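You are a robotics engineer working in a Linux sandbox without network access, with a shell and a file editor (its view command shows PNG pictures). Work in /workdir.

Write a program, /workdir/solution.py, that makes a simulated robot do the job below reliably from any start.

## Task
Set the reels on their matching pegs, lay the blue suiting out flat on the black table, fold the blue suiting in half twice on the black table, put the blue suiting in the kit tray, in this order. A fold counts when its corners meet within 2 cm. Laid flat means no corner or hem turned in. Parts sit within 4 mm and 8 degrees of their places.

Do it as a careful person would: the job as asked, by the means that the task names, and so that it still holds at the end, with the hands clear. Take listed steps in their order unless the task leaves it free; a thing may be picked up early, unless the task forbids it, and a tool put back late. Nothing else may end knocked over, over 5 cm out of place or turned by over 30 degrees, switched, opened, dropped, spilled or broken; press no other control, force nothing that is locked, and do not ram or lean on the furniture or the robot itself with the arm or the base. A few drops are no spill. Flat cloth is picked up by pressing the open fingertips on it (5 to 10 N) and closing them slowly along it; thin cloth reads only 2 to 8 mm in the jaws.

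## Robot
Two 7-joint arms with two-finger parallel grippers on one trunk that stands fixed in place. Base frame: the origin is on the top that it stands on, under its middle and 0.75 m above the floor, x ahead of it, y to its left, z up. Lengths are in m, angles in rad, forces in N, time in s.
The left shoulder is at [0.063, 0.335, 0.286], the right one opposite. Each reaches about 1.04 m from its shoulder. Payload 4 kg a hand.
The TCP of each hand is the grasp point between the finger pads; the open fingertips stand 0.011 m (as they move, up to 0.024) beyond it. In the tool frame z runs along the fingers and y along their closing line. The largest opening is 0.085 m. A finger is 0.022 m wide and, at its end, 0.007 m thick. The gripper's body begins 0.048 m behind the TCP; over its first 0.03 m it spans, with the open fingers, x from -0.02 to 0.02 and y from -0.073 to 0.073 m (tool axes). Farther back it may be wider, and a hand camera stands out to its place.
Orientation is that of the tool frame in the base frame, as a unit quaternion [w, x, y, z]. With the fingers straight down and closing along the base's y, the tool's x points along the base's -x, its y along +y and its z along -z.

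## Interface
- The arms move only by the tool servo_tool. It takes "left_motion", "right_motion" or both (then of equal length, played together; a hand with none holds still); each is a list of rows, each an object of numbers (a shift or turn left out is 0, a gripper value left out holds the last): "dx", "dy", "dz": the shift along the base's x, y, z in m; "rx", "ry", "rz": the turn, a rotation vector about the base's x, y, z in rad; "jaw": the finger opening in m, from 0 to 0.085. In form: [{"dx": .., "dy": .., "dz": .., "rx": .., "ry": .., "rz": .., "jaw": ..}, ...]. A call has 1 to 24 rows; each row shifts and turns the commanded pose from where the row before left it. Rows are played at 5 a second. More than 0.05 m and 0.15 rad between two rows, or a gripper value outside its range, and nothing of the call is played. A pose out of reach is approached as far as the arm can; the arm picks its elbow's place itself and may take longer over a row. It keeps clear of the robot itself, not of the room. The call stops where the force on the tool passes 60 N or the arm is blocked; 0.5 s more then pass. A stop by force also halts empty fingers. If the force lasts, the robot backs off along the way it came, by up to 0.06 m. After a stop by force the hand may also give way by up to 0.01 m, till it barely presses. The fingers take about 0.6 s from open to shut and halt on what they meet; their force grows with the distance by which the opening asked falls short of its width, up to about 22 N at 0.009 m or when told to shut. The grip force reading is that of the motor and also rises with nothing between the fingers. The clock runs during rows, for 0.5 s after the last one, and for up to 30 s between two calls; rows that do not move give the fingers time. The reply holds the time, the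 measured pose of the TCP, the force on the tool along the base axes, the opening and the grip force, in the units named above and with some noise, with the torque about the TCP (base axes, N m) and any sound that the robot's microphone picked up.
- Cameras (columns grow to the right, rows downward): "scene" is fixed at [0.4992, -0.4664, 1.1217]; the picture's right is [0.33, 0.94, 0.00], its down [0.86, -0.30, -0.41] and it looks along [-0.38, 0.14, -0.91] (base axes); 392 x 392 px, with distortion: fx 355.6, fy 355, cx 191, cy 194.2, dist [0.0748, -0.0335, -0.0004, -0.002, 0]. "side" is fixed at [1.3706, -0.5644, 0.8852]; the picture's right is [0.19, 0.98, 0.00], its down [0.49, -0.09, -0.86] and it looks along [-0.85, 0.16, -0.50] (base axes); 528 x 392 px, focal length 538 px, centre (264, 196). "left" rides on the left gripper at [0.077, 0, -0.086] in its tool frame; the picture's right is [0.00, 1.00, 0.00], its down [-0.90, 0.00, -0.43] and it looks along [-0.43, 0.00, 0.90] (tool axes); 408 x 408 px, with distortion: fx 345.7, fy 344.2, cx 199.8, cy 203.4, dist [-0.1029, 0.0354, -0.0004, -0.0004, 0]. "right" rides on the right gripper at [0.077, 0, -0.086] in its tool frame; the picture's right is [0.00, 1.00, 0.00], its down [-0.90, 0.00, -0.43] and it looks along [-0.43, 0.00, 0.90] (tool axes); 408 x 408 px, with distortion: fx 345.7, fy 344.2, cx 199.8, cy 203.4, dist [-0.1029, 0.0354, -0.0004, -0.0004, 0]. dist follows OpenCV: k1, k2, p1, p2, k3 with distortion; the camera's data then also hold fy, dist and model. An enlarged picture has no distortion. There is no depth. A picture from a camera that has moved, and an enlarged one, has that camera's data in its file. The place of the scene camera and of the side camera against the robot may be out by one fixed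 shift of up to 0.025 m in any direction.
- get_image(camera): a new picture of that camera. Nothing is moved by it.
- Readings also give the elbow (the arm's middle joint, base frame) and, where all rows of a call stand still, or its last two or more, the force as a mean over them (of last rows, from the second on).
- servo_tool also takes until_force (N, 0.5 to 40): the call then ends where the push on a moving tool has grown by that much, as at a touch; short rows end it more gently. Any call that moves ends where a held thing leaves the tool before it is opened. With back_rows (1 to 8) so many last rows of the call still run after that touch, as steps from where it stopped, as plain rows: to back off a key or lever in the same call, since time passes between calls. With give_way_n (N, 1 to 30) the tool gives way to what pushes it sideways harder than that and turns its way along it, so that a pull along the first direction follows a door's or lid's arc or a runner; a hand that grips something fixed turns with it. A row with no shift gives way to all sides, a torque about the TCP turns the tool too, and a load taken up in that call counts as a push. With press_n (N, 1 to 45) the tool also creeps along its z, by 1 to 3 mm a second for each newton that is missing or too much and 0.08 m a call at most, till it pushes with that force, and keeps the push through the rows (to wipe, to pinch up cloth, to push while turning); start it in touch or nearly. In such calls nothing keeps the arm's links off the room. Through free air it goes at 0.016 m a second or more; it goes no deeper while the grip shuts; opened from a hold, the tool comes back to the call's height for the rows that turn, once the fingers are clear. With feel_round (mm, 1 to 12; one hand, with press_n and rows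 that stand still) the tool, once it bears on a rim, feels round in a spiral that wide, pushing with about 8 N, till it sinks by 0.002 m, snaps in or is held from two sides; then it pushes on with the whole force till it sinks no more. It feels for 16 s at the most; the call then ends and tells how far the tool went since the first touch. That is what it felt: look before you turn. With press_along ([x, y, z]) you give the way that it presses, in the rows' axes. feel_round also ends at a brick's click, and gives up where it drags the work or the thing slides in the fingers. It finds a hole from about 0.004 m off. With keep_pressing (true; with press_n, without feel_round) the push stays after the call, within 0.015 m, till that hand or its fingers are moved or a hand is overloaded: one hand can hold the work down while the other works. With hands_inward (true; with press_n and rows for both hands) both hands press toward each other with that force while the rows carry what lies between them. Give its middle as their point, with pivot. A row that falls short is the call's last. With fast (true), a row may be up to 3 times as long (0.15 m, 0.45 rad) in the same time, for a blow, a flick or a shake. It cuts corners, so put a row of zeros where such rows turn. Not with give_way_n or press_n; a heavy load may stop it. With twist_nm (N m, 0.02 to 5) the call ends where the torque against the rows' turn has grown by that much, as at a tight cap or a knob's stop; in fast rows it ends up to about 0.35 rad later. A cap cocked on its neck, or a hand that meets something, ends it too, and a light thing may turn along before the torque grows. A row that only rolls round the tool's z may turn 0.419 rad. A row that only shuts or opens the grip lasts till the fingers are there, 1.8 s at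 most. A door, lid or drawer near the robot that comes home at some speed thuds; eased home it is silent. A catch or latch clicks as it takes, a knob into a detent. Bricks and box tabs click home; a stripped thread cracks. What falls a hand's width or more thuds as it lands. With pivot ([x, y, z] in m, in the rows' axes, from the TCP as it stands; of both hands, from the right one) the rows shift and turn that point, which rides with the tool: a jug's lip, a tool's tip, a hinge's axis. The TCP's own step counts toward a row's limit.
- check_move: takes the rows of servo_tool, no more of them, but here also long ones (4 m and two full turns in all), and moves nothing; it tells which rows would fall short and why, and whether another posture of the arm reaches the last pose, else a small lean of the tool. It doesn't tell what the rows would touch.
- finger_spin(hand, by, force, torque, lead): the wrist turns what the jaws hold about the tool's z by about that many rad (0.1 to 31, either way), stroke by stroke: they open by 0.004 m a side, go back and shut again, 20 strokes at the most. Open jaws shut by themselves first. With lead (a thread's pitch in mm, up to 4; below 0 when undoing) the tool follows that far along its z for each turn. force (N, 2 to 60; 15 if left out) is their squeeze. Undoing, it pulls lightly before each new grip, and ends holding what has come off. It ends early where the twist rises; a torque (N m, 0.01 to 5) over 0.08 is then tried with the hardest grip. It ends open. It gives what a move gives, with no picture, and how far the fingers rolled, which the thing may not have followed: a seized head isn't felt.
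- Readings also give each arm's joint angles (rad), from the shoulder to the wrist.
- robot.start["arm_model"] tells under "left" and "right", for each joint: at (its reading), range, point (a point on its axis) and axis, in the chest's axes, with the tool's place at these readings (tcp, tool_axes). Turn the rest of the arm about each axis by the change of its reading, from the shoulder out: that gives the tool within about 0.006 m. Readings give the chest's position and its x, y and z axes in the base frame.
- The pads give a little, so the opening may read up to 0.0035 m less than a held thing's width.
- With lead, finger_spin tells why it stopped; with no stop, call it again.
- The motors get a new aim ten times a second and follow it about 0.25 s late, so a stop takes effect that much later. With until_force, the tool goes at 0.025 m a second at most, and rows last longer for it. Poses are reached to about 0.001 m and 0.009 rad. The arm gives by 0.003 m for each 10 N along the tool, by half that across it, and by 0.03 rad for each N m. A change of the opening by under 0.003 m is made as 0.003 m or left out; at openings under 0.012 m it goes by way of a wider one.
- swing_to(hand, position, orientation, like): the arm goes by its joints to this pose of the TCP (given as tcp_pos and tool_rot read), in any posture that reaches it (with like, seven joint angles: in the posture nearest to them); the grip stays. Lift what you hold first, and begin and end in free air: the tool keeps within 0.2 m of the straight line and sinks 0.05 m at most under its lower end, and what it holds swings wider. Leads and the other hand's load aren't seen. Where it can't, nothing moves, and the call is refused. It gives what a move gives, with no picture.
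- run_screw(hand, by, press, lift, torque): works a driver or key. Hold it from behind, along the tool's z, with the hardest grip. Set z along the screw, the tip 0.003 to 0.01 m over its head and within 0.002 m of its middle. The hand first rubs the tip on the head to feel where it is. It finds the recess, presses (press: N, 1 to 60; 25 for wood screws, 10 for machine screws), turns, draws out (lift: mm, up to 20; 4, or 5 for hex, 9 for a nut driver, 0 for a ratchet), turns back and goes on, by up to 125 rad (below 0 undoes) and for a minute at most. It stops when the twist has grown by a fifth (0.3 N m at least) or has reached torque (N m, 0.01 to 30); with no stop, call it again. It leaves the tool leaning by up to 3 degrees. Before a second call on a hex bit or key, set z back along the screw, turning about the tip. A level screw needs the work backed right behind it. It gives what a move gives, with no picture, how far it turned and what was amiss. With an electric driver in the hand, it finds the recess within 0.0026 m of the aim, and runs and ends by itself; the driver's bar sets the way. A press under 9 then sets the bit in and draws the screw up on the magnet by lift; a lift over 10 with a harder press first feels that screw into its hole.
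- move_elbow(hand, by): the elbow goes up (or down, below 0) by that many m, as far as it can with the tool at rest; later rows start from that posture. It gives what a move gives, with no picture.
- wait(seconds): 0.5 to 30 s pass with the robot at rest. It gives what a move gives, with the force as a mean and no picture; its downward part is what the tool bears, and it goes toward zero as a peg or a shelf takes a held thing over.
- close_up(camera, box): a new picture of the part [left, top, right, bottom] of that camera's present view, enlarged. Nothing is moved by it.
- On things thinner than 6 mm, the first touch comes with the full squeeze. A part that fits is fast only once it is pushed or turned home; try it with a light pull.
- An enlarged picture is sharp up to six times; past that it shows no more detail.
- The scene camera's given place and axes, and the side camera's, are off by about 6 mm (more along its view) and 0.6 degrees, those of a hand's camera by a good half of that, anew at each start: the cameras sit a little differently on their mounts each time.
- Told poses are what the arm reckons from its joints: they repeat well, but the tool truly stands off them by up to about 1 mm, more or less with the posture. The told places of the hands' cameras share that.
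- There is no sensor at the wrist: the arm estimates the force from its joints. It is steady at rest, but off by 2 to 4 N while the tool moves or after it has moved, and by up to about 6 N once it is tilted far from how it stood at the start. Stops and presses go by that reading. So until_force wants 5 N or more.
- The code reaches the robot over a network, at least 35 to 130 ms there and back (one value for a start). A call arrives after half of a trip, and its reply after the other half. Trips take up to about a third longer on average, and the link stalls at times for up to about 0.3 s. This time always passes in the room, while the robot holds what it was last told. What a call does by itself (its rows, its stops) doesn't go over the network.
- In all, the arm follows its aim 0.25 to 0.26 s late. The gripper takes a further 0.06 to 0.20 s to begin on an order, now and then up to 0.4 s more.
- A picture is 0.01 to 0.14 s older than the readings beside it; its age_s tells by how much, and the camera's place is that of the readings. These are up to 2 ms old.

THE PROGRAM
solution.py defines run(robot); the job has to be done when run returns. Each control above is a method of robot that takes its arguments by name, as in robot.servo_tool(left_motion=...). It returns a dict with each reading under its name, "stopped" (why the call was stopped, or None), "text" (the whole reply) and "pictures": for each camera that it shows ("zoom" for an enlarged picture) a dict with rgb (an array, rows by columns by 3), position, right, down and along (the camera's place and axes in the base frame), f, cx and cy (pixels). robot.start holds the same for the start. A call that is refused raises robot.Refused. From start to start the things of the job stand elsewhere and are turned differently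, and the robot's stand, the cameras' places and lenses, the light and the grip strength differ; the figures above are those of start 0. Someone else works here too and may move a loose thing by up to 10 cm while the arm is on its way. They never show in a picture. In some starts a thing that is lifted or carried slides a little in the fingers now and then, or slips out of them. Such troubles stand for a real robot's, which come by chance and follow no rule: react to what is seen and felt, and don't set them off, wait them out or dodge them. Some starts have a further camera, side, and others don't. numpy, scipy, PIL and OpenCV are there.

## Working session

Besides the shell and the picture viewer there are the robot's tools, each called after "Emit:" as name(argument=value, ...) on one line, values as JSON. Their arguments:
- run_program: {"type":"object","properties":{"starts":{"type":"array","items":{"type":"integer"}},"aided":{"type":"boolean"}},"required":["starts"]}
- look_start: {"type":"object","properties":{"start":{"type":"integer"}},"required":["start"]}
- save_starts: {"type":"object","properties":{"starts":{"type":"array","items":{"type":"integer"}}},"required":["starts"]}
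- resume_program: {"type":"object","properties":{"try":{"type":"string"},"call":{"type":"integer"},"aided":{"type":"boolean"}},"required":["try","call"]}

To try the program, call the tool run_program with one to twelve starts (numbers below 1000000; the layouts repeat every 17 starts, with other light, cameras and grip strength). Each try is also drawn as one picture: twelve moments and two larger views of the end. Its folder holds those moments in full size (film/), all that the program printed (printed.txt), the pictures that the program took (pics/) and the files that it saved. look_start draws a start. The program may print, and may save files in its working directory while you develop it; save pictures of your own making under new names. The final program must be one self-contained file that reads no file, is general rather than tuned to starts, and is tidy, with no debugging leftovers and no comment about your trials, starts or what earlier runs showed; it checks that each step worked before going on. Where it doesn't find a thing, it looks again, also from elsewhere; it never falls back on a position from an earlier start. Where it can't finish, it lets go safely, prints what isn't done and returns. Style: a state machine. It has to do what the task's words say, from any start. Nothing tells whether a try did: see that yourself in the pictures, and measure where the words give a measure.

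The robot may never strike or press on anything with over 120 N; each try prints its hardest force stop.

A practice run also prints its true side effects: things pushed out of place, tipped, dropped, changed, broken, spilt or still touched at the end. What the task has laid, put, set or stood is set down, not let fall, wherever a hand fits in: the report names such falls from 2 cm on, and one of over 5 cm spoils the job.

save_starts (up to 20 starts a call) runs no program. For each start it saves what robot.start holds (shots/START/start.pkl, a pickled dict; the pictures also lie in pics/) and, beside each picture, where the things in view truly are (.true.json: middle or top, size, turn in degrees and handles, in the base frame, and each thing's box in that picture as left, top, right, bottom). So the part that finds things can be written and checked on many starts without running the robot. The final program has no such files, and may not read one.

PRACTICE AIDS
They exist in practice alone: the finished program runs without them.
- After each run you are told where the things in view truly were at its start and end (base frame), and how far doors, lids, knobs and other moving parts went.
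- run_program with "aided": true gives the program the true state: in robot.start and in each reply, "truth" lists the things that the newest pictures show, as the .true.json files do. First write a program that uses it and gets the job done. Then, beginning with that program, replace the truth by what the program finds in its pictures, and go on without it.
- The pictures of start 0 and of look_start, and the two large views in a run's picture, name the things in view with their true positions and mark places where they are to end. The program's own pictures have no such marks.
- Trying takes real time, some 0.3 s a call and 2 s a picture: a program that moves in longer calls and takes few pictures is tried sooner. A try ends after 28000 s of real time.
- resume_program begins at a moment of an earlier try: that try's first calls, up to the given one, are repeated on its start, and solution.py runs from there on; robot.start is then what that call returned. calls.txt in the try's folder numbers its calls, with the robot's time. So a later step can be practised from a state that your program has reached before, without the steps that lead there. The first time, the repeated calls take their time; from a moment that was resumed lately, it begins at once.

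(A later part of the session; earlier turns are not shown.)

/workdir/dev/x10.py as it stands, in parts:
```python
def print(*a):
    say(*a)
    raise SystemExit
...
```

View /workdir/runs/069_start706/film.png

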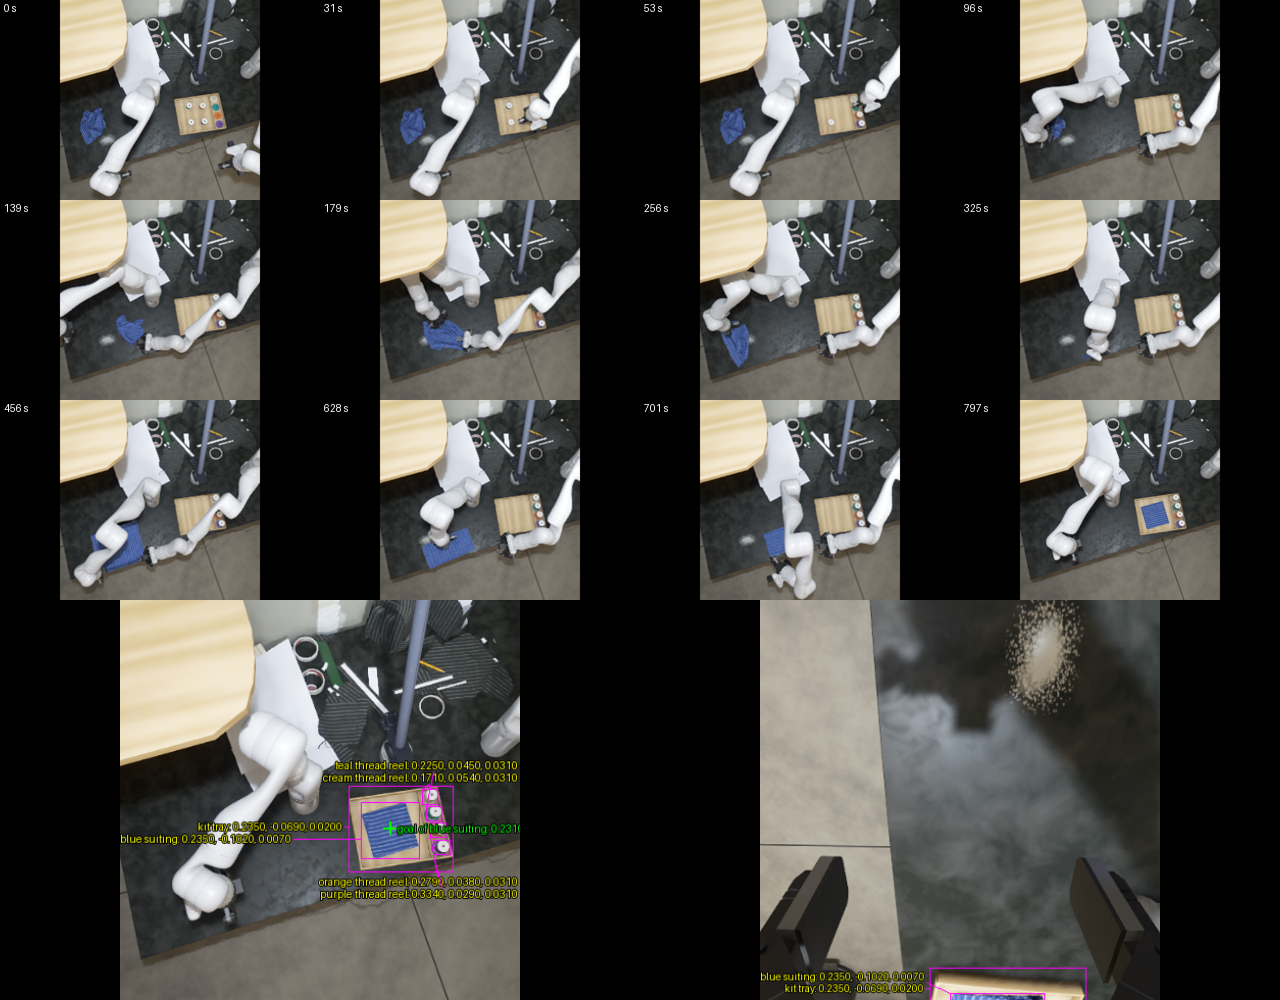

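```bash
cd /workdir && python - <<'EOF'
from PIL import Image, ImageDraw
import glob
d='runs/069_start706/pics/'
names=['307_zoom','322_left','323_right','331_left','332_right','339_zoom','347_zoom','354_zoom','355_zoom','356_zoom','366_left','367_right','374_left','375_right','383_zoom','384_zoom']
W=390
im=Image.new('RGB',(4*W,4*W))
for k,n in enumerate(names):
    p=Image.open(d+n+'.png').convert('RGB').resize((W,W))
    ImageDraw.Draw(p).text((4,4),n,fill=(255,255,0))
    im.paste(p,((k%4)*W,(k//4)*W))
im.save('view/m706.png')
EOF
cat runs/069_start706/printed.txt; awk '{printf "%s:%s:%s ", $1,$2,substr($4,1,5)} END {print ""}' runs/069_start706/calls.txt | fold -w 220; cat runs/069_start706/pics/384_zoom.json | head -c 600
```

```text
spread: stopped in row 21 (right hand): the held thing left the tool; the commanded pose is now the measured one
done
1:0.1:get_i 2:3.8:servo 3:3.9:get_i 4:7.4:servo 5:7.5:get_i 6:10.9:servo 7:11.0:get_i 8:14.4:check 9:16.8:servo 10:16.9:get_i 11:17.7:servo 12:19.8:servo 13:20.5:servo 14:21.9:servo 15:24.1:servo 16:24.2:get_i 17:25.1:se
rvo 18:27.4:servo 19:28.8:servo 20:28.9:check 21:30.6:servo 22:30.8:get_i 23:31.6:servo 24:33.6:servo 25:34.4:servo 26:35.8:servo 27:37.8:servo 28:37.9:get_i 29:38.9:servo 30:41.1:servo 31:42.6:servo 32:42.7:check 33:45.
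1:servo 34:45.3:get_i 35:46.1:servo 36:48.1:servo 37:48.9:servo 38:50.5:servo 39:53.1:servo 40:53.2:get_i 41:54.0:servo 42:56.3:servo 43:57.9:servo 44:58.0:check 45:60.4:servo 46:60.5:get_i 47:61.3:servo 48:63.3:servo 49
:64.1:servo 50:65.5:servo 51:68.5:servo 52:68.6:get_i 53:69.4:servo 54:71.6:servo 55:73.0:servo 56:75.2:servo 57:75.3:get_i 58:78.7:servo 59:78.8:get_i 60:82.2:servo 61:82.3:get_i 62:89.1:servo 63:91.8:servo 64:91.8:clos
e 65:92.2:check 66:96.3:servo 67:97.5:servo 68:100.3:servo 69:101.4:servo 70:104.9:servo 71:108.9:servo 72:110.6:servo 73:116.0:servo 74:116.8:servo 75:116.9:close 76:117.4:check 77:122.0:servo 78:123.1:servo 79:125.9:se
rvo 80:126.9:servo 81:130.2:servo 82:134.8:servo 83:139.4:servo 84:141.3:servo 85:142.4:servo 86:145.6:servo 87:150.0:servo 88:150.1:close 89:150.4:check 90:155.0:servo 91:156.3:servo 92:159.1:servo 93:160.1:servo 94:163
.3:servo 95:167.3:servo 96:169.1:servo 97:174.5:servo 98:175.3:servo 99:175.4:close 100:175.8:check 101:179.2:servo 102:180.4:servo 103:183.2:servo 104:184.9:servo 105:188.5:servo 106:190.9:servo 107:192.5:servo 108:197.
7:servo 109:199.6:servo 110:201.9:servo 111:206.3:servo 112:206.4:close 113:206.8:check 114:211.4:servo 115:212.6:servo 116:215.5:servo 117:217.0:servo 118:220.2:servo 119:225.6:servo 120:227.4:servo 121:229.2:servo 122:
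234.5:servo 123:236.2:servo 124:240.7:servo 125:240.8:close 126:244.1:servo 127:245.2:servo 128:246.2:servo 129:247.4:servo 130:249.3:servo 131:251.5:servo 132:252.7:servo 133:255.9:servo 134:258.5:servo 135:258.6:close 
136:259.0:check 137:264.8:servo 138:266.0:servo 139:268.8:servo 140:270.3:servo 141:275.3:servo 142:279.3:servo 143:281.1:servo 144:283.9:servo 145:284.0:close 146:284.3:check 147:290.1:servo 148:291.3:servo 149:294.6:se
rvo 150:295.7:servo 151:298.6:servo 152:300.2:servo 153:301.8:servo 154:306.2:servo 155:308.5:servo 156:310.7:servo 157:315.1:servo 158:315.2:close 159:315.6:check 160:315.7:check 161:320.9:servo 162:322.1:servo 163:324.
9:servo 164:325.9:servo 165:329.5:servo 166:333.5:servo 167:335.2:servo 168:340.6:servo 169:341.4:servo 170:341.5:close 171:341.8:check 172:346.4:servo 173:347.6:servo 174:350.4:servo 175:351.4:servo 176:354.8:servo 177:
358.1:servo 178:360.4:servo 179:365.0:servo 180:367.5:servo 181:369.7:servo 182:374.1:servo 183:374.2:close 184:374.7:check 185:379.9:servo 186:381.1:servo 187:383.8:servo 188:385.3:servo 189:387.9:servo 190:393.3:servo 
191:397.4:servo 192:398.4:servo 193:399.2:servo 194:404.3:servo 195:406.9:servo 196:411.3:servo 197:411.4:close 198:415.2:servo 199:416.6:servo 200:417.7:servo 201:419.6:servo 202:422.1:servo 203:425.5:servo 204:426.7:se
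rvo 205:429.3:servo 206:431.4:swing 207:434.8:servo 208:434.9:close 209:435.4:check 210:439.9:servo 211:441.1:servo 212:443.9:servo 213:445.7:servo 214:449.0:servo 215:451.4:servo 216:456.0:servo 217:458.3:servo 218:463.
7:servo 219:464.0:close 220:467.4:servo 221:468.6:servo 222:469.6:servo 223:470.8:servo 224:472.8:servo 225:475.8:servo 226:476.9:servo 227:479.4:servo 228:482.0:servo 229:482.1:close 230:482.5:check 231:487.1:servo 232:
488.3:servo 233:491.1:servo 234:492.6:servo 235:495.1:servo 236:499.6:servo 237:501.1:servo 238:505.9:servo 239:507.9:servo 240:512.4:servo 241:512.5:close 242:516.0:servo 243:517.2:servo 244:518.2:servo 245:519.6:servo 
246:521.2:servo 247:524.6:servo 248:525.5:servo 249:526.3:servo 250:528.7:servo 251:531.4:servo 252:531.5:close 253:535.3:servo 254:536.5:servo 255:537.5:servo 256:539.9:servo 257:540.9:servo 258:544.1:servo 259:544.2:cl
ose 260:549.9:servo 261:550.9:servo 262:555.6:swing 263:555.7:close 264:560.3:servo 265:562.0:servo 266:564.3:servo 267:565.1:servo 268:566.3:servo 269:570.3:servo 270:572.2:servo 271:573.2:servo 272:575.2:servo 273:576.
8:servo 274:581.2:swing 275:584.9:swing 276:586.6:servo 277:586.7:get_i 278:586.8:get_i 279:589.7:servo 280:592.5:servo 281:595.9:servo 282:598.2:servo 283:602.0:servo 284:604.0:servo 285:604.1:get_i 286:604.2:get_i 287:
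605.6:servo 288:609.8:servo 289:612.4:servo 290:617.2:servo 291:622.6:servo 292:623.5:servo 293:623.6:close 294:627.0:servo 295:628.2:servo 296:629.2:servo 297:630.6:servo 298:631.8:servo 299:634.4:servo 300:634.5:close 
301:639.1:servo 302:640.3:servo 303:641.3:servo 304:646.5:servo 305:647.7:servo 306:650.5:servo 307:650.6:close 308:650.8:close 309:651.0:close 310:656.3:servo 311:657.7:servo 312:658.7:servo 313:660.5:servo 314:662.0:se
rvo 315:665.1:swing 316:668.4:swing 317:670.0:servo 318:670.1:get_i 319:670.2:get_i 320:673.8:servo 321:676.6:servo 322:680.8:servo 323:683.3:servo 324:686.1:servo 325:688.1:servo 326:688.2:get_i 327:688.3:get_i 328:689.
9:servo 329:693.3:servo 330:695.9:servo 331:700.7:servo 332:706.1:servo 333:706.9:servo 334:707.0:close 335:707.2:close 336:710.5:servo 337:710.5:get_i 338:714.0:servo 339:714.0:get_i 340:719.4:servo 341:720.4:servo 342:
720.5:get_i 343:728.1:servo 344:733.5:servo 345:734.5:servo 346:735.7:servo 347:736.7:servo 348:738.1:servo 349:739.5:servo 350:745.7:swing 351:747.8:servo 352:747.9:get_i 353:750.7:servo 354:753.5:servo 355:756.9:servo 
356:758.9:servo 357:761.5:servo 358:765.8:servo 359:768.8:servo 360:772.7:servo 361:776.9:servo 362:777.0:get_i 363:780.4:servo 364:780.5:get_i 365:785.9:servo 366:786.9:servo 367:787.0:get_i 368:792.2:servo 369:796.7:se
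rvo 
{"position": [0.2508, -0.4883, 0.5179], "right": [-0.0024, 1.0, -0.0077], "down": [0.9894, 0.0035, 0.1451], "along": [0.1452, -0.0073, -0.9894], "f": 2111.9, "cx": 494.8, "cy": 70.3, "age_s": 0.046}
```

View /workdir/view/m706.png

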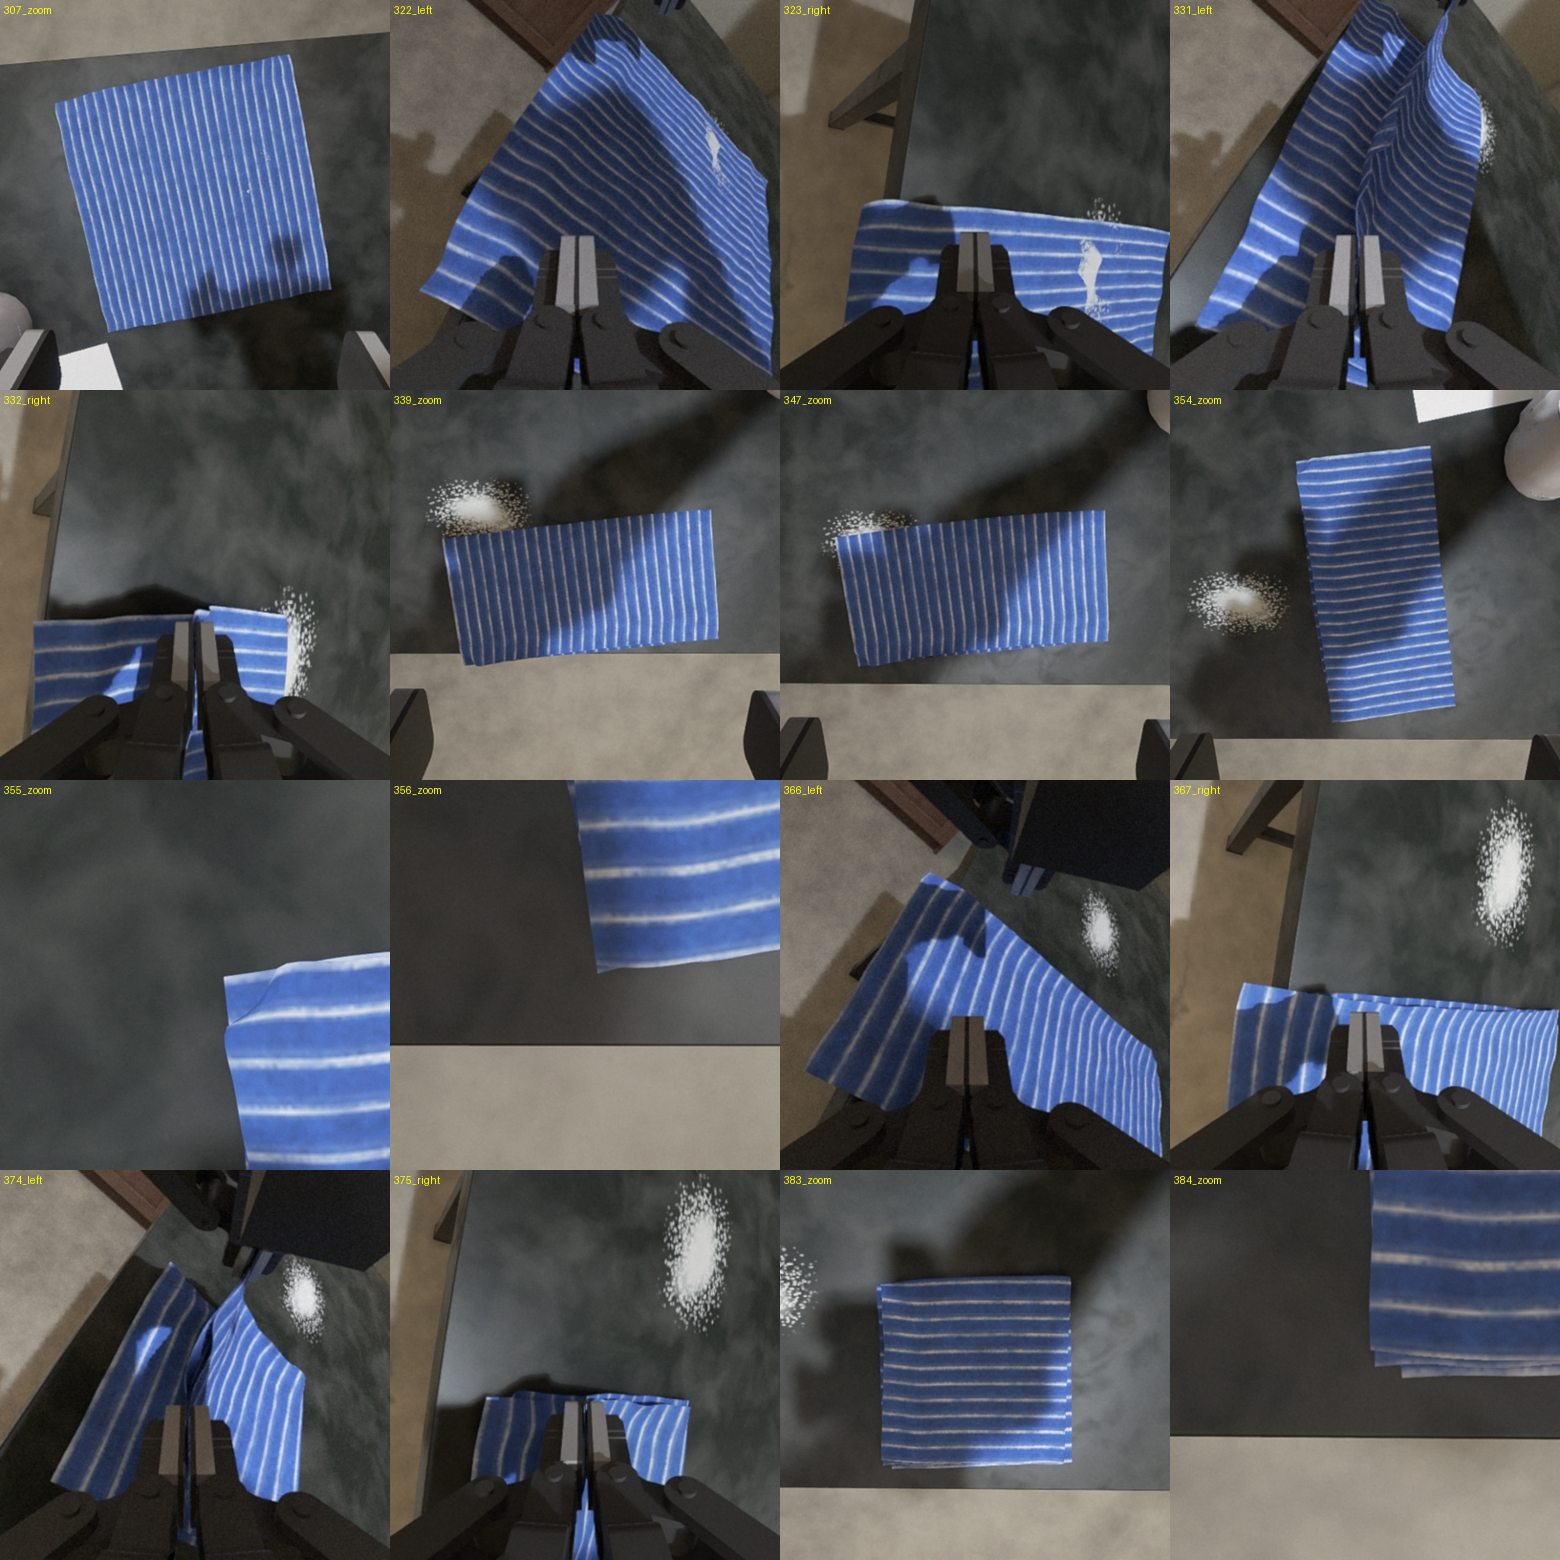

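```bash
cd /workdir && cp solution.py /workdir/solution_069.py.bak && cat > solution.py <<'EOF'
def run(robot):
    s = robot.start
    print(s.get("stopped"), {k: s[k] for k in s if k.endswith(("tcp_pos", "ft_force", "joint angles", "elbow", "gap")) or k == "time"})
EOF
cat dev/hook.py dev/x3.py dev/b.sh
```

```text
# ---- dev hook
import pickle, time as _time
LOG, PICS, TRUTH, LENIENT = [], [], {}, False
def r3(v, n=3): return np.round(np.asarray(v, float), n).tolist()
def say(*a):
    LOG.append(' '.join(str(x) for x in a))
    open('log.txt', 'w').write('\n'.join(LOG) + '\n')
def dump(): pickle.dump(PICS, open('log.pkl', 'wb'))
_init, _call = Rig.__init__, Rig.call
def init(self, robot):
    if 'arm_model' not in robot.start:
        robot.start.update({k: v for k, v in robot.wait(seconds=0.5).items() if k != 'pictures'})
        robot.start['arm_model'] = {'left': {'point': [[0.06, 0.33, -0.1283], [0.0627, 0.3347, 0.0]]}, 'right': {'point': [[0.06, -0.33, -0.1283], [0.0569, -0.3344, 0.0]]}}
        robot.start['pictures'] = {}
    self.ncalls = 0
    for t in robot.start.get('truth') or []: TRUTH[t['name'] + ('_top' if 'top' in t else '')] = t
    _init(self, robot)
def call(self, tool, **kw):
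    self.ncalls += 1
    r = _call(self, tool, **kw)
    for t in r.get('truth') or []: TRUTH[t['name'] + ('_top' if 'top' in t else '')] = t
    if tool in ('get_image', 'close_up'):
        PICS.append(dict(cam=kw['camera'], pic=r['pictures'][kw['camera'] if tool == 'get_image' else 'zoom'], truth=r.get('truth'), tag=getattr(self, 'tag', ''), n=self.ncalls,
                         tcp={h: (self.now[h + '_tcp_pos'], self.now[h + '_tool_rot'], self.now[h + '_finger_gap']) for h in HANDS}))
    return r
Rig.__init__, Rig.call = init, call
def note(kind, **kw):
    if kind == 'cloth' and kw['cloth'] is None: return
    if kind == 'cloth':
        c = kw['cloth']; t = TRUTH.get('blue suiting', {})
        say('look %d' % (len(PICS) - 1), 'open', t.get('lies_open'), 'top', t.get('top_z'), np.round(np.array(t.get('own_corners', [])) * 1000).astype(int).tolist())
        PICS[-1]['cloth'] = dict(outline=c.outline, hem=c.hem, corner=c.corner, tips=c.tips, centre=c.centre)
    else:
        PICS[-1].update(kw)
def truth(tag, quad=None):
    t = TRUTH.get('blue suiting')
    if not t: return
    C = np.array(t['own_corners']) * 1000
    d = np.linalg.norm(C[:, None] - C[None], axis=-1)
    extra = ''
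    if tag == 'flat':
        m = C[:, :2].mean(0); truth.order = [int(np.argmin(np.linalg.norm(C[:, :2] - q * 1000, axis=1))) for q in quad]
        extra = 'seen-true %s' % np.round(quad * 1000 - C[truth.order, :2]).astype(int).tolist()
    C = C[getattr(truth, 'order', [0, 1, 2, 3])]
    if tag in ('strip', 'laid', 'hang', 'left'): extra = 'R %s L %s' % ((C[1] - C[0]).round().astype(int).tolist(), (C[2] - C[3]).round().astype(int).tolist())
    if d.max() < 90: extra = 'rel %s max %d' % ((C - C.mean(0)).round().astype(int).tolist(), d.max())
    say('   T', tag, C.round().astype(int).tolist(), 'open', t.get('lies_open'), 'top', t.get('top_z'), extra)
def study(job):
    """extra looks at the open corner of a packet"""
    rig = job.rig
    if job.cloth is None: return
    c = squared_up(job.cloth.quad())
    yaw = rig.pose('right')[3]
    try:
        rig.tag = 'study'
        rig.close_up('right', [*c[1], 0.004], 0.16)
        rig.travel({'right': pose(c[1] + [0.05, -0.03], 0.15, deg(160), 0.0)}, height=0.15, strict=False)
        rig.close_up('right', [*c[1], 0.004], 0.12)
    except Trouble as t: say('study', t)
    rig.tag = ''
_gap_at = Job.gap_at
def gap_at(self, corners, k):
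    gap = _gap_at(self, corners, k); say('  gap', k, r3(gap, 4)); return gap
Job.gap_at = gap_at
def run(robot):
    global TIME_LIMIT
    TIME_LIMIT = 1100
    job = Job(robot)
    try: job.run()
    finally:
        say(dict(Counter(job.history)), job.rig.now['time'])
        dump()
#!/bin/bash
# usage: b.sh [extra files]  -> solution.py = src/* + extras
cd /workdir; cat src/*.py "$@" > solution.py; python -m py_compile solution.py && wc -l solution.py
```

Emit:
resume_program(try="069_start706", call=206)

```text
start 706: the program ran to its end; ended at 431 s after 0 calls; force stops 1, the hardest at 60 N; side effects: none; picture: runs/070_start706/film.png
truly, at the start (base frame, m): kit tray middle [0.235, -0.069, 0.02], turned -9.0 degrees; cream thread reel middle [0.274, -0.146, 0.031], turned -9.0 degrees; teal thread reel middle [0.171, -0.122, 0.031], turned -9.0 degrees; orange thread reel middle [0.196, -0.043, 0.031], turned -9.0 degrees; purple thread reel middle [0.292, -0.065, 0.031], turned -9.0 degrees; blue suiting middle [0.091, -0.721, 0.015], its own corners [[0.005, -0.743, 0.01], [0.025, -0.647, 0.023], [0.046, -0.659, 0.004], [0.21, -0.792, 0.0]], 28% lying open; black table top [-0.057, -0.128, 0.0], turned 90.0 degrees; kit tray top [0.23, -0.099, 0.005], turned -9.0 degrees
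truly, at the end (base frame, m): kit tray middle [0.235, -0.069, 0.02], turned -9.0 degrees; cream thread reel middle [0.171, 0.054, 0.031], turned -8.0 degrees; teal thread reel middle [0.225, 0.045, 0.031], turned -9.0 degrees; orange thread reel middle [0.279, 0.038, 0.031], turned -9.0 degrees; purple thread reel middle [0.334, 0.029, 0.031], turned -9.0 degrees; blue suiting middle [0.181, -0.61, 0.002], its own corners [[0.043, -0.47, 0.004], [0.065, -0.728, 0.002], [0.325, -0.754, 0.001], [0.326, -0.466, 0.0]], 90% lying open; black table top [-0.057, -0.128, 0.0], turned 90.0 degrees; kit tray top [0.231, -0.099, 0.005], turned -9.0 degrees; small card sheet middle [-0.107, -0.345, 0.0], its own corners [[0.025, -0.47, 0.0], [-0.034, -0.179, 0.0], [-0.24, -0.221, 0.001], [-0.18, -0.512, 0.0]], 100% lying open; large card sheet middle [-0.27, -0.354, 0.036], its own corners [[-0.086, -0.502, 0.001], [-0.111, -0.2, 0.005], [-0.486, -0.221, 0.057], [-0.4, -0.519, 0.052]], 100% lying open
None {'time': 431.4, 'left_tcp_pos': [0.4002, -0.2699, 0.1998], 'left_ft_force': [2.6, 0.7, -0.5], 'left_finger_gap': 0.0435, 'left_joint angles': [0.791, 0.724, -0.143, 1.347, -0.52, 0.689, 1.122], 'left_elbow': [0.26, 0.136, 0.6021], 'right_tcp_pos': [0.0817, -0.6055, 0.0783], 'right_ft_force': [0.6, -0.4, 0.9], 'right_finger_gap': 0.07, 'right_joint angles': [-0.984, 0.424, 0.667, 2.386, -0.583, 0.483, -1.004], 'right_elbow': [0.1521, -0.4811, 0.6681]}
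```

Emit:
resume_program(try="069_start706", call=191)

```text
start 706: the program ran to its end; ended at 397 s after 0 calls; force stops 1, the hardest at 60 N; side effects: suiting blue is still touched; picture: runs/071_start706/film.png
truly, at the start (base frame, m): kit tray middle [0.235, -0.069, 0.02], turned -9.0 degrees; cream thread reel middle [0.274, -0.146, 0.031], turned -9.0 degrees; teal thread reel middle [0.171, -0.122, 0.031], turned -9.0 degrees; orange thread reel middle [0.196, -0.043, 0.031], turned -9.0 degrees; purple thread reel middle [0.292, -0.065, 0.031], turned -9.0 degrees; blue suiting middle [0.091, -0.721, 0.015], its own corners [[0.005, -0.743, 0.01], [0.025, -0.647, 0.023], [0.046, -0.659, 0.004], [0.21, -0.792, 0.0]], 28% lying open; black table top [-0.057, -0.128, 0.0], turned 90.0 degrees; kit tray top [0.23, -0.099, 0.005], turned -9.0 degrees
truly, at the end (base frame, m): kit tray middle [0.235, -0.069, 0.02], turned -9.0 degrees; cream thread reel middle [0.171, 0.054, 0.031], turned -8.0 degrees; teal thread reel middle [0.225, 0.045, 0.031], turned -9.0 degrees; orange thread reel middle [0.279, 0.038, 0.031], turned -9.0 degrees; purple thread reel middle [0.334, 0.029, 0.031], turned -9.0 degrees; blue suiting middle [0.167, -0.662, 0.199], its own corners [[0.18, -0.534, 0.045], [0.164, -0.812, 0.076], [0.159, -0.795, 0.282], [0.162, -0.506, 0.335]], 12% lying open; black table top [-0.057, -0.128, 0.0], turned 90.0 degrees; kit tray top [0.231, -0.099, 0.005], turned -9.0 degrees
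stopped in row 18 (right hand): the force on the tool changed by as much as was asked; the commanded pose now lies on the row's line, as far along as the tool got {'time': 397.4, 'left_tcp_pos': [0.1698, -0.4861, 0.3298], 'left_ft_force': [2.2, -0.7, -0.6], 'left_finger_gap': 0.0015, 'left_joint angles': [1.117, 0.935, -0.508, 0.679, -0.063, 0.927, 0.689], 'left_elbow': [0.213, 0.03, 0.5381], 'right_tcp_pos': [0.17, -0.7829, 0.3295], 'right_ft_force': [0.8, -0.9, 0.3], 'right_finger_gap': 0.0015, 'right_joint angles': [-0.993, 0.398, 0.536, 1.33, -0.202, 1.471, -0.052], 'right_elbow': [0.1451, -0.4721, 0.6731]}
```

```bash
cd /workdir && cp solution_069.py.bak solution.py && ls runs/069_start706/film; cat runs/066_start620/printed.txt | head; grep -n "" runs/066_start620/log.txt | cut -c1-170 | head -60; for d in runs/06[5-7]_* runs/069_*; do if grep -qv '^done\|^not done' $d/printed.txt; then echo "== $d"; grep -v '^done' $d/printed.txt | cut -c1-150; fi; done
```

```text
00_0s.png
01_31s.png
02_53s.png
03_96s.png
04_139s.png
05_179s.png
06_256s.png
07_325s.png
08_456s.png
09_628s.png
10_701s.png
11_797s.png
spread: stopped in row 2 (left hand): the held thing left the tool; the commanded pose is now the measured one
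not done: fold it twice; put it in the tray
1:in hand 1 [[1.5, 0.4]] disc [-0.4, -0.6] gap 0.0336 t 22.5
2:in hand 0 [[0.8, -0.1]] disc [-0.9, -0.4] gap 0.0336 t 36.3
3:in hand 2 [[0.7, 0.4]] disc [-0.4, -0.7] gap 0.0336 t 51.1
4:in hand 3 [[1.0, 0.3]] disc [-0.6, -0.4] gap 0.0336 t 66.3
5:  untwist right False [-0.36, 0.44, 1.03, 1.17, -0.08, 1.8, -1.79] [-0.69, 0.34, 0.43, 1.16, 0.13, 1.8, -2.01] [-0.0, -0.0, -0.0, 0.0, -0.001, 0.002]
6:look 16 open 0.27 top 0.047 [[-55, -815, 8], [-48, -700, 20], [-13, -707, 0], [144, -828, 0]]
7:  quad [0.204, 0.147, 0.143, 0.128] 0.025 dents [] area 0.266 margin 0.134 False
8:  pull [0.0019]
9:look 17 open 0.48 top 0.054 [[237, -680, 2], [110, -697, 0], [144, -523, 0], [290, -477, 0]]
10:  quad [0.175, 0.248, 0.177, 0.321] 0.017 dents [] area 0.473 margin 0.027 False
11:  pair score 0.57 hem 0.75 [0.6, 1.0] False best 0.57 facing [-1.0, -0.2] stalls 0 left [0.183, -0.538] [74.0, 38.0]
12:  spread [0.0029, 0.0017] span 0.161 False t 134.6
13:look 18 open 0.44 top 0.037 [[230, -617, 0], [375, -658, 8], [382, -482, 7], [324, -459, 0]]
14:  back [-0.147, 0.0]
15:look 19 open 0.77 top 0.028 [[43, -603, 12], [321, -689, 0], [394, -415, 28], [188, -465, 0]]
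16:  quad [0.294, 0.298, 0.326, 0.155] 0.023 dents [] area 0.761 margin -0.034 False
17:  swivel -65.0
18:look 20 open 0.77 top 0.023 [[44, -508, 9], [134, -787, 0], [356, -713, 3], [248, -546, 0]]
19:  draw in 0.002
20:look 21 open 0.79 top 0.024 [[29, -507, 9], [114, -788, 0], [337, -721, 4], [238, -545, 0]]
21:  quad [0.277, 0.28, 0.212, 0.291] 0.003 dents [] area 0.768 margin 0.008 False
22:  pair score 1.267 hem 0.96 [1.0, 1.0] True best 1.267 facing [-1.0, -0.2] stalls 0 left [0.068, -0.529] [50.0, 46.0]
23:  spread [0.0017, 0.0017] span 0.226 True t 210.0
24:look 22 open 0.8 top 0.022 [[373, -486, 3], [388, -726, -72], [161, -756, 0], [146, -472, 0]]
25:  back [-0.097, 0.001]
26:look 23 open 0.98 top 0.009 [[343, -443, 0], [362, -731, 0], [68, -758, 0], [58, -469, 0]]
27:  quad [0.297, 0.285, 0.297, 0.287] 0.003 dents [([0.05, -0.47], 0.012)] area 0.96 margin 0.012 True
28:  aside by -0.113
29:look 24 open 0.98 top 0.009 [[339, -551, 0], [364, -841, 0], [68, -868, 0], [58, -579, 0]]
30:  quad [0.297, 0.291, 0.285, 0.292] 0.002 dents [] area 0.963 margin 0.009 True
31:  aside by 0.087
32:look 25 open 0.98 top 0.01 [[340, -467, 0], [367, -758, 0], [74, -788, 0], [57, -506, 0]]
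33:  quad [0.294, 0.293, 0.287, 0.291] 0.002 dents [] area 0.959 margin 0.007 True
34:  FLAT
35:   T flat [[74, -788, 0], [367, -758, 0], [340, -467, 0], [57, -506, 0]] open 0.98 top 0.01 seen-true [[-1, 2], [-5, 1], [-1, -4], [0, 0]]
36:  edge [0.38, 0.3763, 0.3756] 281.0
37:  felt True 0.3797 seen 0.3763 [-1.0, 1.6, -0.1] 289.3
38:   T pushed [[110, -717, 0], [400, -709, -11], [390, -417, -15], [112, -435, 0]] open 0.97 top 0.01 
39:  hem {'left': [396.0, -419.0], 'right': [398.0, -706.0]}
40:   T open [[110, -717, 0], [400, -709, -11], [390, -417, -15], [112, -435, 0]] open 0.97 top 0.01 
41:   T gripped [[110, -717, 0], [404, -707, 2], [399, -416, 9], [112, -435, 0]] open 0.98 top 0.01 
42:  gaps [0.0017, 0.0017] [[2.4, 3.6, 0.2], [-4.4, -5.6, 3.2]] 320.7
43:   T hang [[393, -720, 15], [431, -708, 303], [422, -415, 304], [396, -435, 15]] open 0.17 top 0.305 R [38, 12, 288] L [26, 20, 289]
44:   T back [[360, -728, 0], [254, -708, 146], [252, -416, 150], [382, -440, 0]] open 0.52 top 0.15 
45:  hem {'left': [383.0, -437.0], 'right': [359.0, -727.0]}
46:   T look [[360, -729, 0], [337, -708, 58], [328, -415, 57], [383, -440, 0]] open 0.53 top 0.058 
47:   T back [[357, -728, 0], [254, -708, 146], [252, -416, 149], [377, -439, 0]] open 0.52 top 0.149 
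48:  hem {'left': [378.0, -436.0], 'right': [356.0, -727.0]}
49:   T look [[357, -728, 0], [337, -708, 58], [328, -415, 58], [378, -439, 0]] open 0.52 top 0.058 
50:   T laid [[373, -735, 0], [357, -741, 21], [377, -444, 24], [369, -441, 0]] open 0.51 top 0.024 R [-16, -6, 21] L [8, -3, 24]
51:  aside -0.031 345.0 [[1.1, 0.5, 0.0], [-3.1, -3.1, 2.1]]
52:   T left [[373, -734, 0], [365, -739, 1], [388, -447, -4], [369, -440, 0]] open 0.52 top 0.015 R [-8, -5, 1] L [19, -7, -4]
53:look 33 open 0.52 top 0.015 [[388, -447, -4], [365, -739, 1], [373, -734, 0], [369, -440, 0]]
54:  draw in 0.011
55:look 34 open 0.51 top 0.015 [[355, -448, 0], [335, -736, 1], [343, -732, 0], [337, -440, 0]]
56:   T strip [[343, -732, 0], [335, -736, 1], [355, -448, 0], [337, -440, 0]] open 0.51 top 0.015 R [-8, -4, 1] L [18, -8, 0]
57:  strip [0.148, 0.289, 0.149, 0.301] [0.006, 0.006, 0.005] 0.494
58:look 35 open 0.51 top 0.015 [[356, -578, 0], [64, -604, 0], [71, -612, 0], [360, -560, 0]]
59:   T strip [[71, -612, 0], [64, -604, 0], [356, -578, 0], [360, -560, 0]] open 0.51 top 0.015 R [-7, 8, 0] L [-4, -18, 0]
60:  strip [0.291, 0.148, 0.295, 0.149] [0.007, 0.004, 0.004] 0.491
== runs/065_start601
survey_tray: the pegs don't show
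== runs/066_start620
spread: stopped in row 2 (left hand): the held thing left the tool; the commanded pose is now the measured one
not done: fold it twice; put it in the tray
== runs/066_start623
smooth: the right hand fell short of its pose
== runs/067_start631
survey_tray: the tray isn't where it was
spread: stopped in row 5 (left hand): the held thing left the tool; the commanded pose is now the measured one
not done: lay the suiting flat; fold it twice; put it in the tray
== runs/067_start634
draw_back: too little of the suiting lies on the table
spread: stopped in row 21 (left hand): the held thing left the tool; the commanded pose is now the measured one
spread: stopped in row 7 (left hand): the held thing left the tool; the commanded pose is now the measured one
not done: lay the suiting flat; fold it twice; put it in the tray
== runs/067_start636
spread: stopped in row 9 (right hand): the held thing left the tool; the commanded pose is now the measured one
pull_open: stopped in row 22 (right hand): the held thing left the tool; the commanded pose is now the measured one
not done: lay the suiting flat; fold it twice; put it in the tray
== runs/069_start706
spread: stopped in row 21 (right hand): the held thing left the tool; the commanded pose is now the measured one
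```

```bash
cd /workdir && grep -n "" runs/066_start620/log.txt | cut -c1-170 | sed -n 61,140p; python - <<'EOF'
from PIL import Image
ims=[Image.open('/workdir/runs/069_start706/film/04_139s.png').convert('RGB')]+[Image.open('/workdir/runs/069_start706/pics/%s.png'%n).convert('RGB') for n in ('093_zoom','110_zoom')]
print([i.size for i in ims])
im=Image.new('RGB',(1600,800))
im.paste(ims[0].resize((800,int(800*ims[0].size[1]/ims[0].size[0]))),(0,0)); im.paste(ims[1].resize((400,400)),(800,0)); im.paste(ims[2].resize((400,400)),(1200,0))
im.save('/workdir/view/m706b.png')
EOF
```

```text
61:   T pushed [[113, -583, 0], [108, -575, 1], [395, -564, -11], [403, -547, -9]] open 0.51 top 0.015 
62:  hem {'left': [396.0, -421.0], 'right': [400.0, -568.0]}
63:   T open [[113, -583, 0], [108, -575, 1], [395, -564, -11], [403, -547, -9]] open 0.51 top 0.015 
64:   T gripped [[118, -581, 0], [112, -573, 1], [400, -567, 4], [405, -547, 8]] open 0.5 top 0.019 
65:  gaps [0.0017, 0.0017] [[2.1, 1.0, 1.4], [-4.1, -3.9, 6.1]] 411.5
66:   T hang [[404, -560, 14], [397, -554, 11], [427, -567, 296], [430, -547, 302]] open 0.06 top 0.303 R [-7, 6, -3] L [-3, -20, -6]
67:   T back [[358, -555, 1], [355, -555, 0], [251, -566, 144], [253, -547, 150]] open 0.27 top 0.151 
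68:  hem {'left': [348.0, -418.0], 'right': [354.0, -557.0]}
69:   T look [[358, -555, 1], [355, -555, 0], [334, -567, 53], [335, -547, 60]] open 0.27 top 0.06 rel [[12, 1, -28], [10, 1, -28], [-12, -11, 24], [-10, 9, 32]] max 63
70:   T laid [[359, -554, 1], [356, -554, 0], [347, -562, 21], [350, -543, 27]] open 0.27 top 0.027 rel [[6, -1, -11], [3, -1, -12], [-6, -9, 9], [-3, 10, 15]] max 29
71:  aside 0.005 429.8 [[-1.4, -0.6, 0.5], [-4.0, -1.3, 1.2]]
72:   T left [[359, -553, 1], [356, -554, 0], [352, -559, 0], [361, -541, 2]] open 0.27 top 0.018 rel [[2, -1, 0], [-1, -2, -1], [-5, -7, -1], [4, 11, 1]] max 20
73:look 40 open 0.27 top 0.018 [[352, -559, 0], [356, -554, 0], [359, -553, 1], [361, -541, 2]]
74:   T packet [[359, -553, 1], [356, -554, 0], [352, -559, 0], [361, -541, 2]] open 0.27 top 0.018 rel [[2, -1, 0], [-1, -2, -1], [-5, -7, -1], [4, 11, 1]] max 20
75:  packet [0.15, 0.154, 0.147, 0.146] [0.008, 0.002, 0.006] 0.256 t 443.5
76:   T pushed [[402, -557, -6], [399, -557, -6], [395, -563, -3], [405, -545, -4]] open 0.28 top 0.016 rel [[2, -2, -1], [-1, -2, -1], [-5, -8, 2], [5, 10, 1]] max 20
77:  hem {'right': [402.0, -563.0]}
78:   T open [[402, -557, -6], [399, -557, -6], [395, -563, -3], [405, -545, -4]] open 0.28 top 0.016 rel [[2, -2, -1], [-1, -2, -1], [-5, -8, 2], [5, 10, 1]] max 20
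79:   T gripped [[405, -556, -2], [402, -556, -3], [396, -561, -3], [407, -544, 3]] open 0.27 top 0.016 rel [[2, -2, -1], [0, -2, -2], [-6, -7, -2], [4, 10, 4]] max 21
80:  gaps [0.0029] [[-6.0, -4.1, 5.2]] 489.8
81:   T hang [[307, -554, 226], [308, -553, 222], [307, -556, 216], [302, -544, 233]] open 0.1 top 0.234 rel [[1, -2, 2], [2, -1, -2], [1, -4, -8], [-4, 8, 9]] max 21
82:   T carried [[137, -106, 180], [140, -105, 175], [139, -107, 168], [135, -94, 186]] open 0.1 top 0.187 rel [[-1, -3, 3], [2, -2, -2], [1, -4, -9], [-3, 9, 9]] max 22
83:   T laid [[274, -143, 21], [276, -141, 11], [265, -145, 12], [274, -131, 29]] open 0.24 top 0.032 rel [[2, -3, 3], [4, -1, -7], [-7, -5, -6], [2, 9, 11]] max 23
84:  force [-2.6, -1.8, -0.3]
85:   T left [[280, -142, 7], [277, -142, 5], [267, -147, 5], [284, -131, 7]] open 0.25 top 0.026 rel [[3, -2, 1], [0, -2, -1], [-10, -6, -1], [7, 10, 1]] max 23
86:   T tray [[280, -142, 7], [277, -142, 5], [267, -147, 5], [284, -131, 7]] open 0.25 top 0.026 rel [[3, -2, 1], [0, -2, -1], [-10, -6, -1], [7, 10, 1]] max 23
87:  in tray [-0.001, -0.001] [0.155, 0.145, 0.137, 0.139] [0.01, 0.003, 0.013] 0.234 t 524.2
88:   T tray [[280, -142, 7], [277, -142, 5], [267, -147, 5], [284, -131, 7]] open 0.25 top 0.026 rel [[3, -2, 1], [0, -2, -1], [-10, -6, -1], [7, 10, 1]] max 23
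89:  in tray [0.001, -0.002] [0.154, 0.146, 0.138, 0.139] [0.009, 0.004, 0.008] 0.236 t 524.2
90:   T tray [[280, -142, 7], [277, -142, 5], [267, -147, 5], [284, -131, 7]] open 0.25 top 0.026 rel [[3, -2, 1], [0, -2, -1], [-10, -6, -1], [7, 10, 1]] max 23
91:  in tray [-0.002, -0.002] [0.155, 0.145, 0.137, 0.138] [0.01, 0.004, 0.014] 0.235 t 524.2
92:look 49 open 0.25 top 0.026 [[267, -147, 5], [277, -142, 5], [280, -142, 7], [284, -131, 7]]
93:   T tray [[280, -142, 7], [277, -142, 5], [267, -147, 5], [284, -131, 7]] open 0.25 top 0.026 rel [[3, -2, 1], [0, -2, -1], [-10, -6, -1], [7, 10, 1]] max 23
94:  in tray [0.001, -0.002] [0.155, 0.145, 0.136, 0.14] [0.01, 0.004, 0.013] 0.234 t 536.6
95:  pull [0.0019]
96:look 50 open 0.32 top 0.028 [[205, -439, 9], [214, -577, 14], [322, -577, 1], [236, -614, 1]]
97:  quad [0.314, 0.121, 0.189, 0.165] 0.012 dents [] area 0.314 margin 0.04 False
98:  pair score 0.267 hem 0.58 [0.0, 0.3] False best 0.267 facing [0.8, -0.6] stalls 0 left [0.303, -0.455] [74.0, 30.0]
99:  spread [0.0031, 0.0029] span 0.228 False t 592.6
100:look 51 open 0.48 top 0.024 [[268, -464, 15], [248, -533, 9], [149, -684, 0], [281, -721, 0]]
101:  quad [0.21, 0.311, 0.211, 0.172] 0.009 dents [] area 0.473 margin 0.007 False
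102:  pair score 0.584 hem 0.9 [0.5, 0.8] False best 0.614 facing [1.0, 0.1] stalls 0 left [0.334, -0.476] [90.0, 30.0]
103:  spread [0.0067, 0.0108] span 0.232 False t 624.7
104:look 52 open 0.45 top 0.036 [[346, -469, 12], [297, -540, 9], [177, -666, 0], [353, -733, 0]]
105:  back [-0.105, 0.0]
106:look 53 open 0.66 top 0.018 [[432, -496, -45], [197, -544, 3], [74, -665, 0], [358, -750, 0]]
107:  draw in 0.037
108:look 54 open 0.7 top 0.016 [[379, -484, 10], [129, -547, 2], [3, -664, 0], [285, -755, 0]]
109:  quad [0.292, 0.285, 0.347, 0.116] 0.005 dents [] area 0.673 margin -0.007 False
110:  swivel -59.0
111:look 55 open 0.65 top 0.02 [[413, -689, -12], [202, -545, 3], [29, -545, 0], [141, -781, 0]]
112:  quad [0.305, 0.351, 0.094, 0.259] 0.024 dents [] area 0.62 margin -0.035 False
113:  aside by 0.05
114:look 56 open 0.69 top 0.015 [[415, -636, -14], [200, -498, 3], [26, -502, 0], [165, -756, 0]]
115:  quad [0.288, 0.341, 0.124, 0.282] 0.004 dents [] area 0.664 margin -0.036 False
116:  pair score 1.244 hem 0.94 [1.0, 1.0] True best 1.244 facing [-1.0, -0.3] stalls 0 left [0.068, -0.52] [50.0, 38.0]
117:  spread [0.0029, 0.0019] span 0.256 False t 714.9
118:look 57 open 0.36 top 0.031 [[194, -480, 0], [234, -422, 0], [377, -507, 3], [193, -581, 0]]
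119:  back [-0.054, -0.005]
120:look 58 open 0.39 top 0.026 [[150, -483, 0], [178, -429, 0], [375, -489, 26], [141, -587, 0]]
121:  quad [0.298, 0.102, 0.271, 0.157] 0.026 dents [] area 0.383 margin -0.013 False
122:  pair score 0.342 hem 0.87 [0.0, 1.0] False best 0.342 facing [0.7, -0.7] stalls 1 left [0.341, -0.485] [82.0, 38.0]
123:  spread [0.0017, 0.0017] span 0.181 False t 762.3
124:look 59 open 0.7 top 0.025 [[119, -699, 0], [157, -413, 0], [350, -487, 11], [326, -680, 0]]
125:  quad [0.262, 0.244, 0.208, 0.303] 0.006 dents [] area 0.693 margin 0.01 False
126:  pair score 0.693 hem 0.71 [0.9, 1.0] False best 0.693 facing [-1.0, 0.1] stalls 2 left [0.188, -0.432] [82.0, 22.0]
127:spread: stopped in row 2 (left hand): the held thing left the tool; the commanded pose is now the measured one 786.6
128:   T trouble [[340, -450, 8], [165, -415, 0], [136, -698, 0], [330, -670, 0]] open 0.66 top 0.023 
129:look 60 open 0.67 top 0.019 [[119, -696, 0], [165, -415, 0], [340, -450, 8], [330, -670, 0]]
130:  quad [0.255, 0.266, 0.177, 0.294] 0.007 dents [] area 0.66 margin 0.016 False
131:  pair score 0.437 hem 0.43 [0.5, 0.4] False best 0.495 facing [-1.0, 0.0] stalls 3 left [0.193, -0.436] [82.0, 22.0]
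132:  spread [0.0019, 0.0019] span 0.253 False t 810.9
133:look 61 open 0.58 top 0.036 [[381, -764, -28], [320, -492, 1], [271, -425, 0], [221, -700, 17]]
134:  back [-0.209, -0.042]
135:look 62 open 0.97 top 0.013 [[291, -796, 8], [348, -517, 0], [64, -469, 0], [20, -746, 13]]
136:  quad [0.3, 0.284, 0.29, 0.284] 0.003 dents [([-0.0, -0.75], 0.015)] area 0.951 margin 0.024 True
137:  smooth [-0.0, -0.747] 0.015 [-0.89, -0.45] [117.0, 0.0, 3.0]
138:look 63 open 0.97 top 0.01 [[291, -796, 8], [348, -517, 0], [64, -469, 0], [12, -750, 10]]
139:  quad [0.298, 0.283, 0.29, 0.286] 0.003 dents [([-0.0, -0.75], 0.011)] area 0.95 margin 0.024 True
140:  smooth [-0.0, -0.749] 0.011 [-0.9, -0.43] [115.0, 0.0, 3.0]
[(640, 400), (408, 408), (408, 408)]
```

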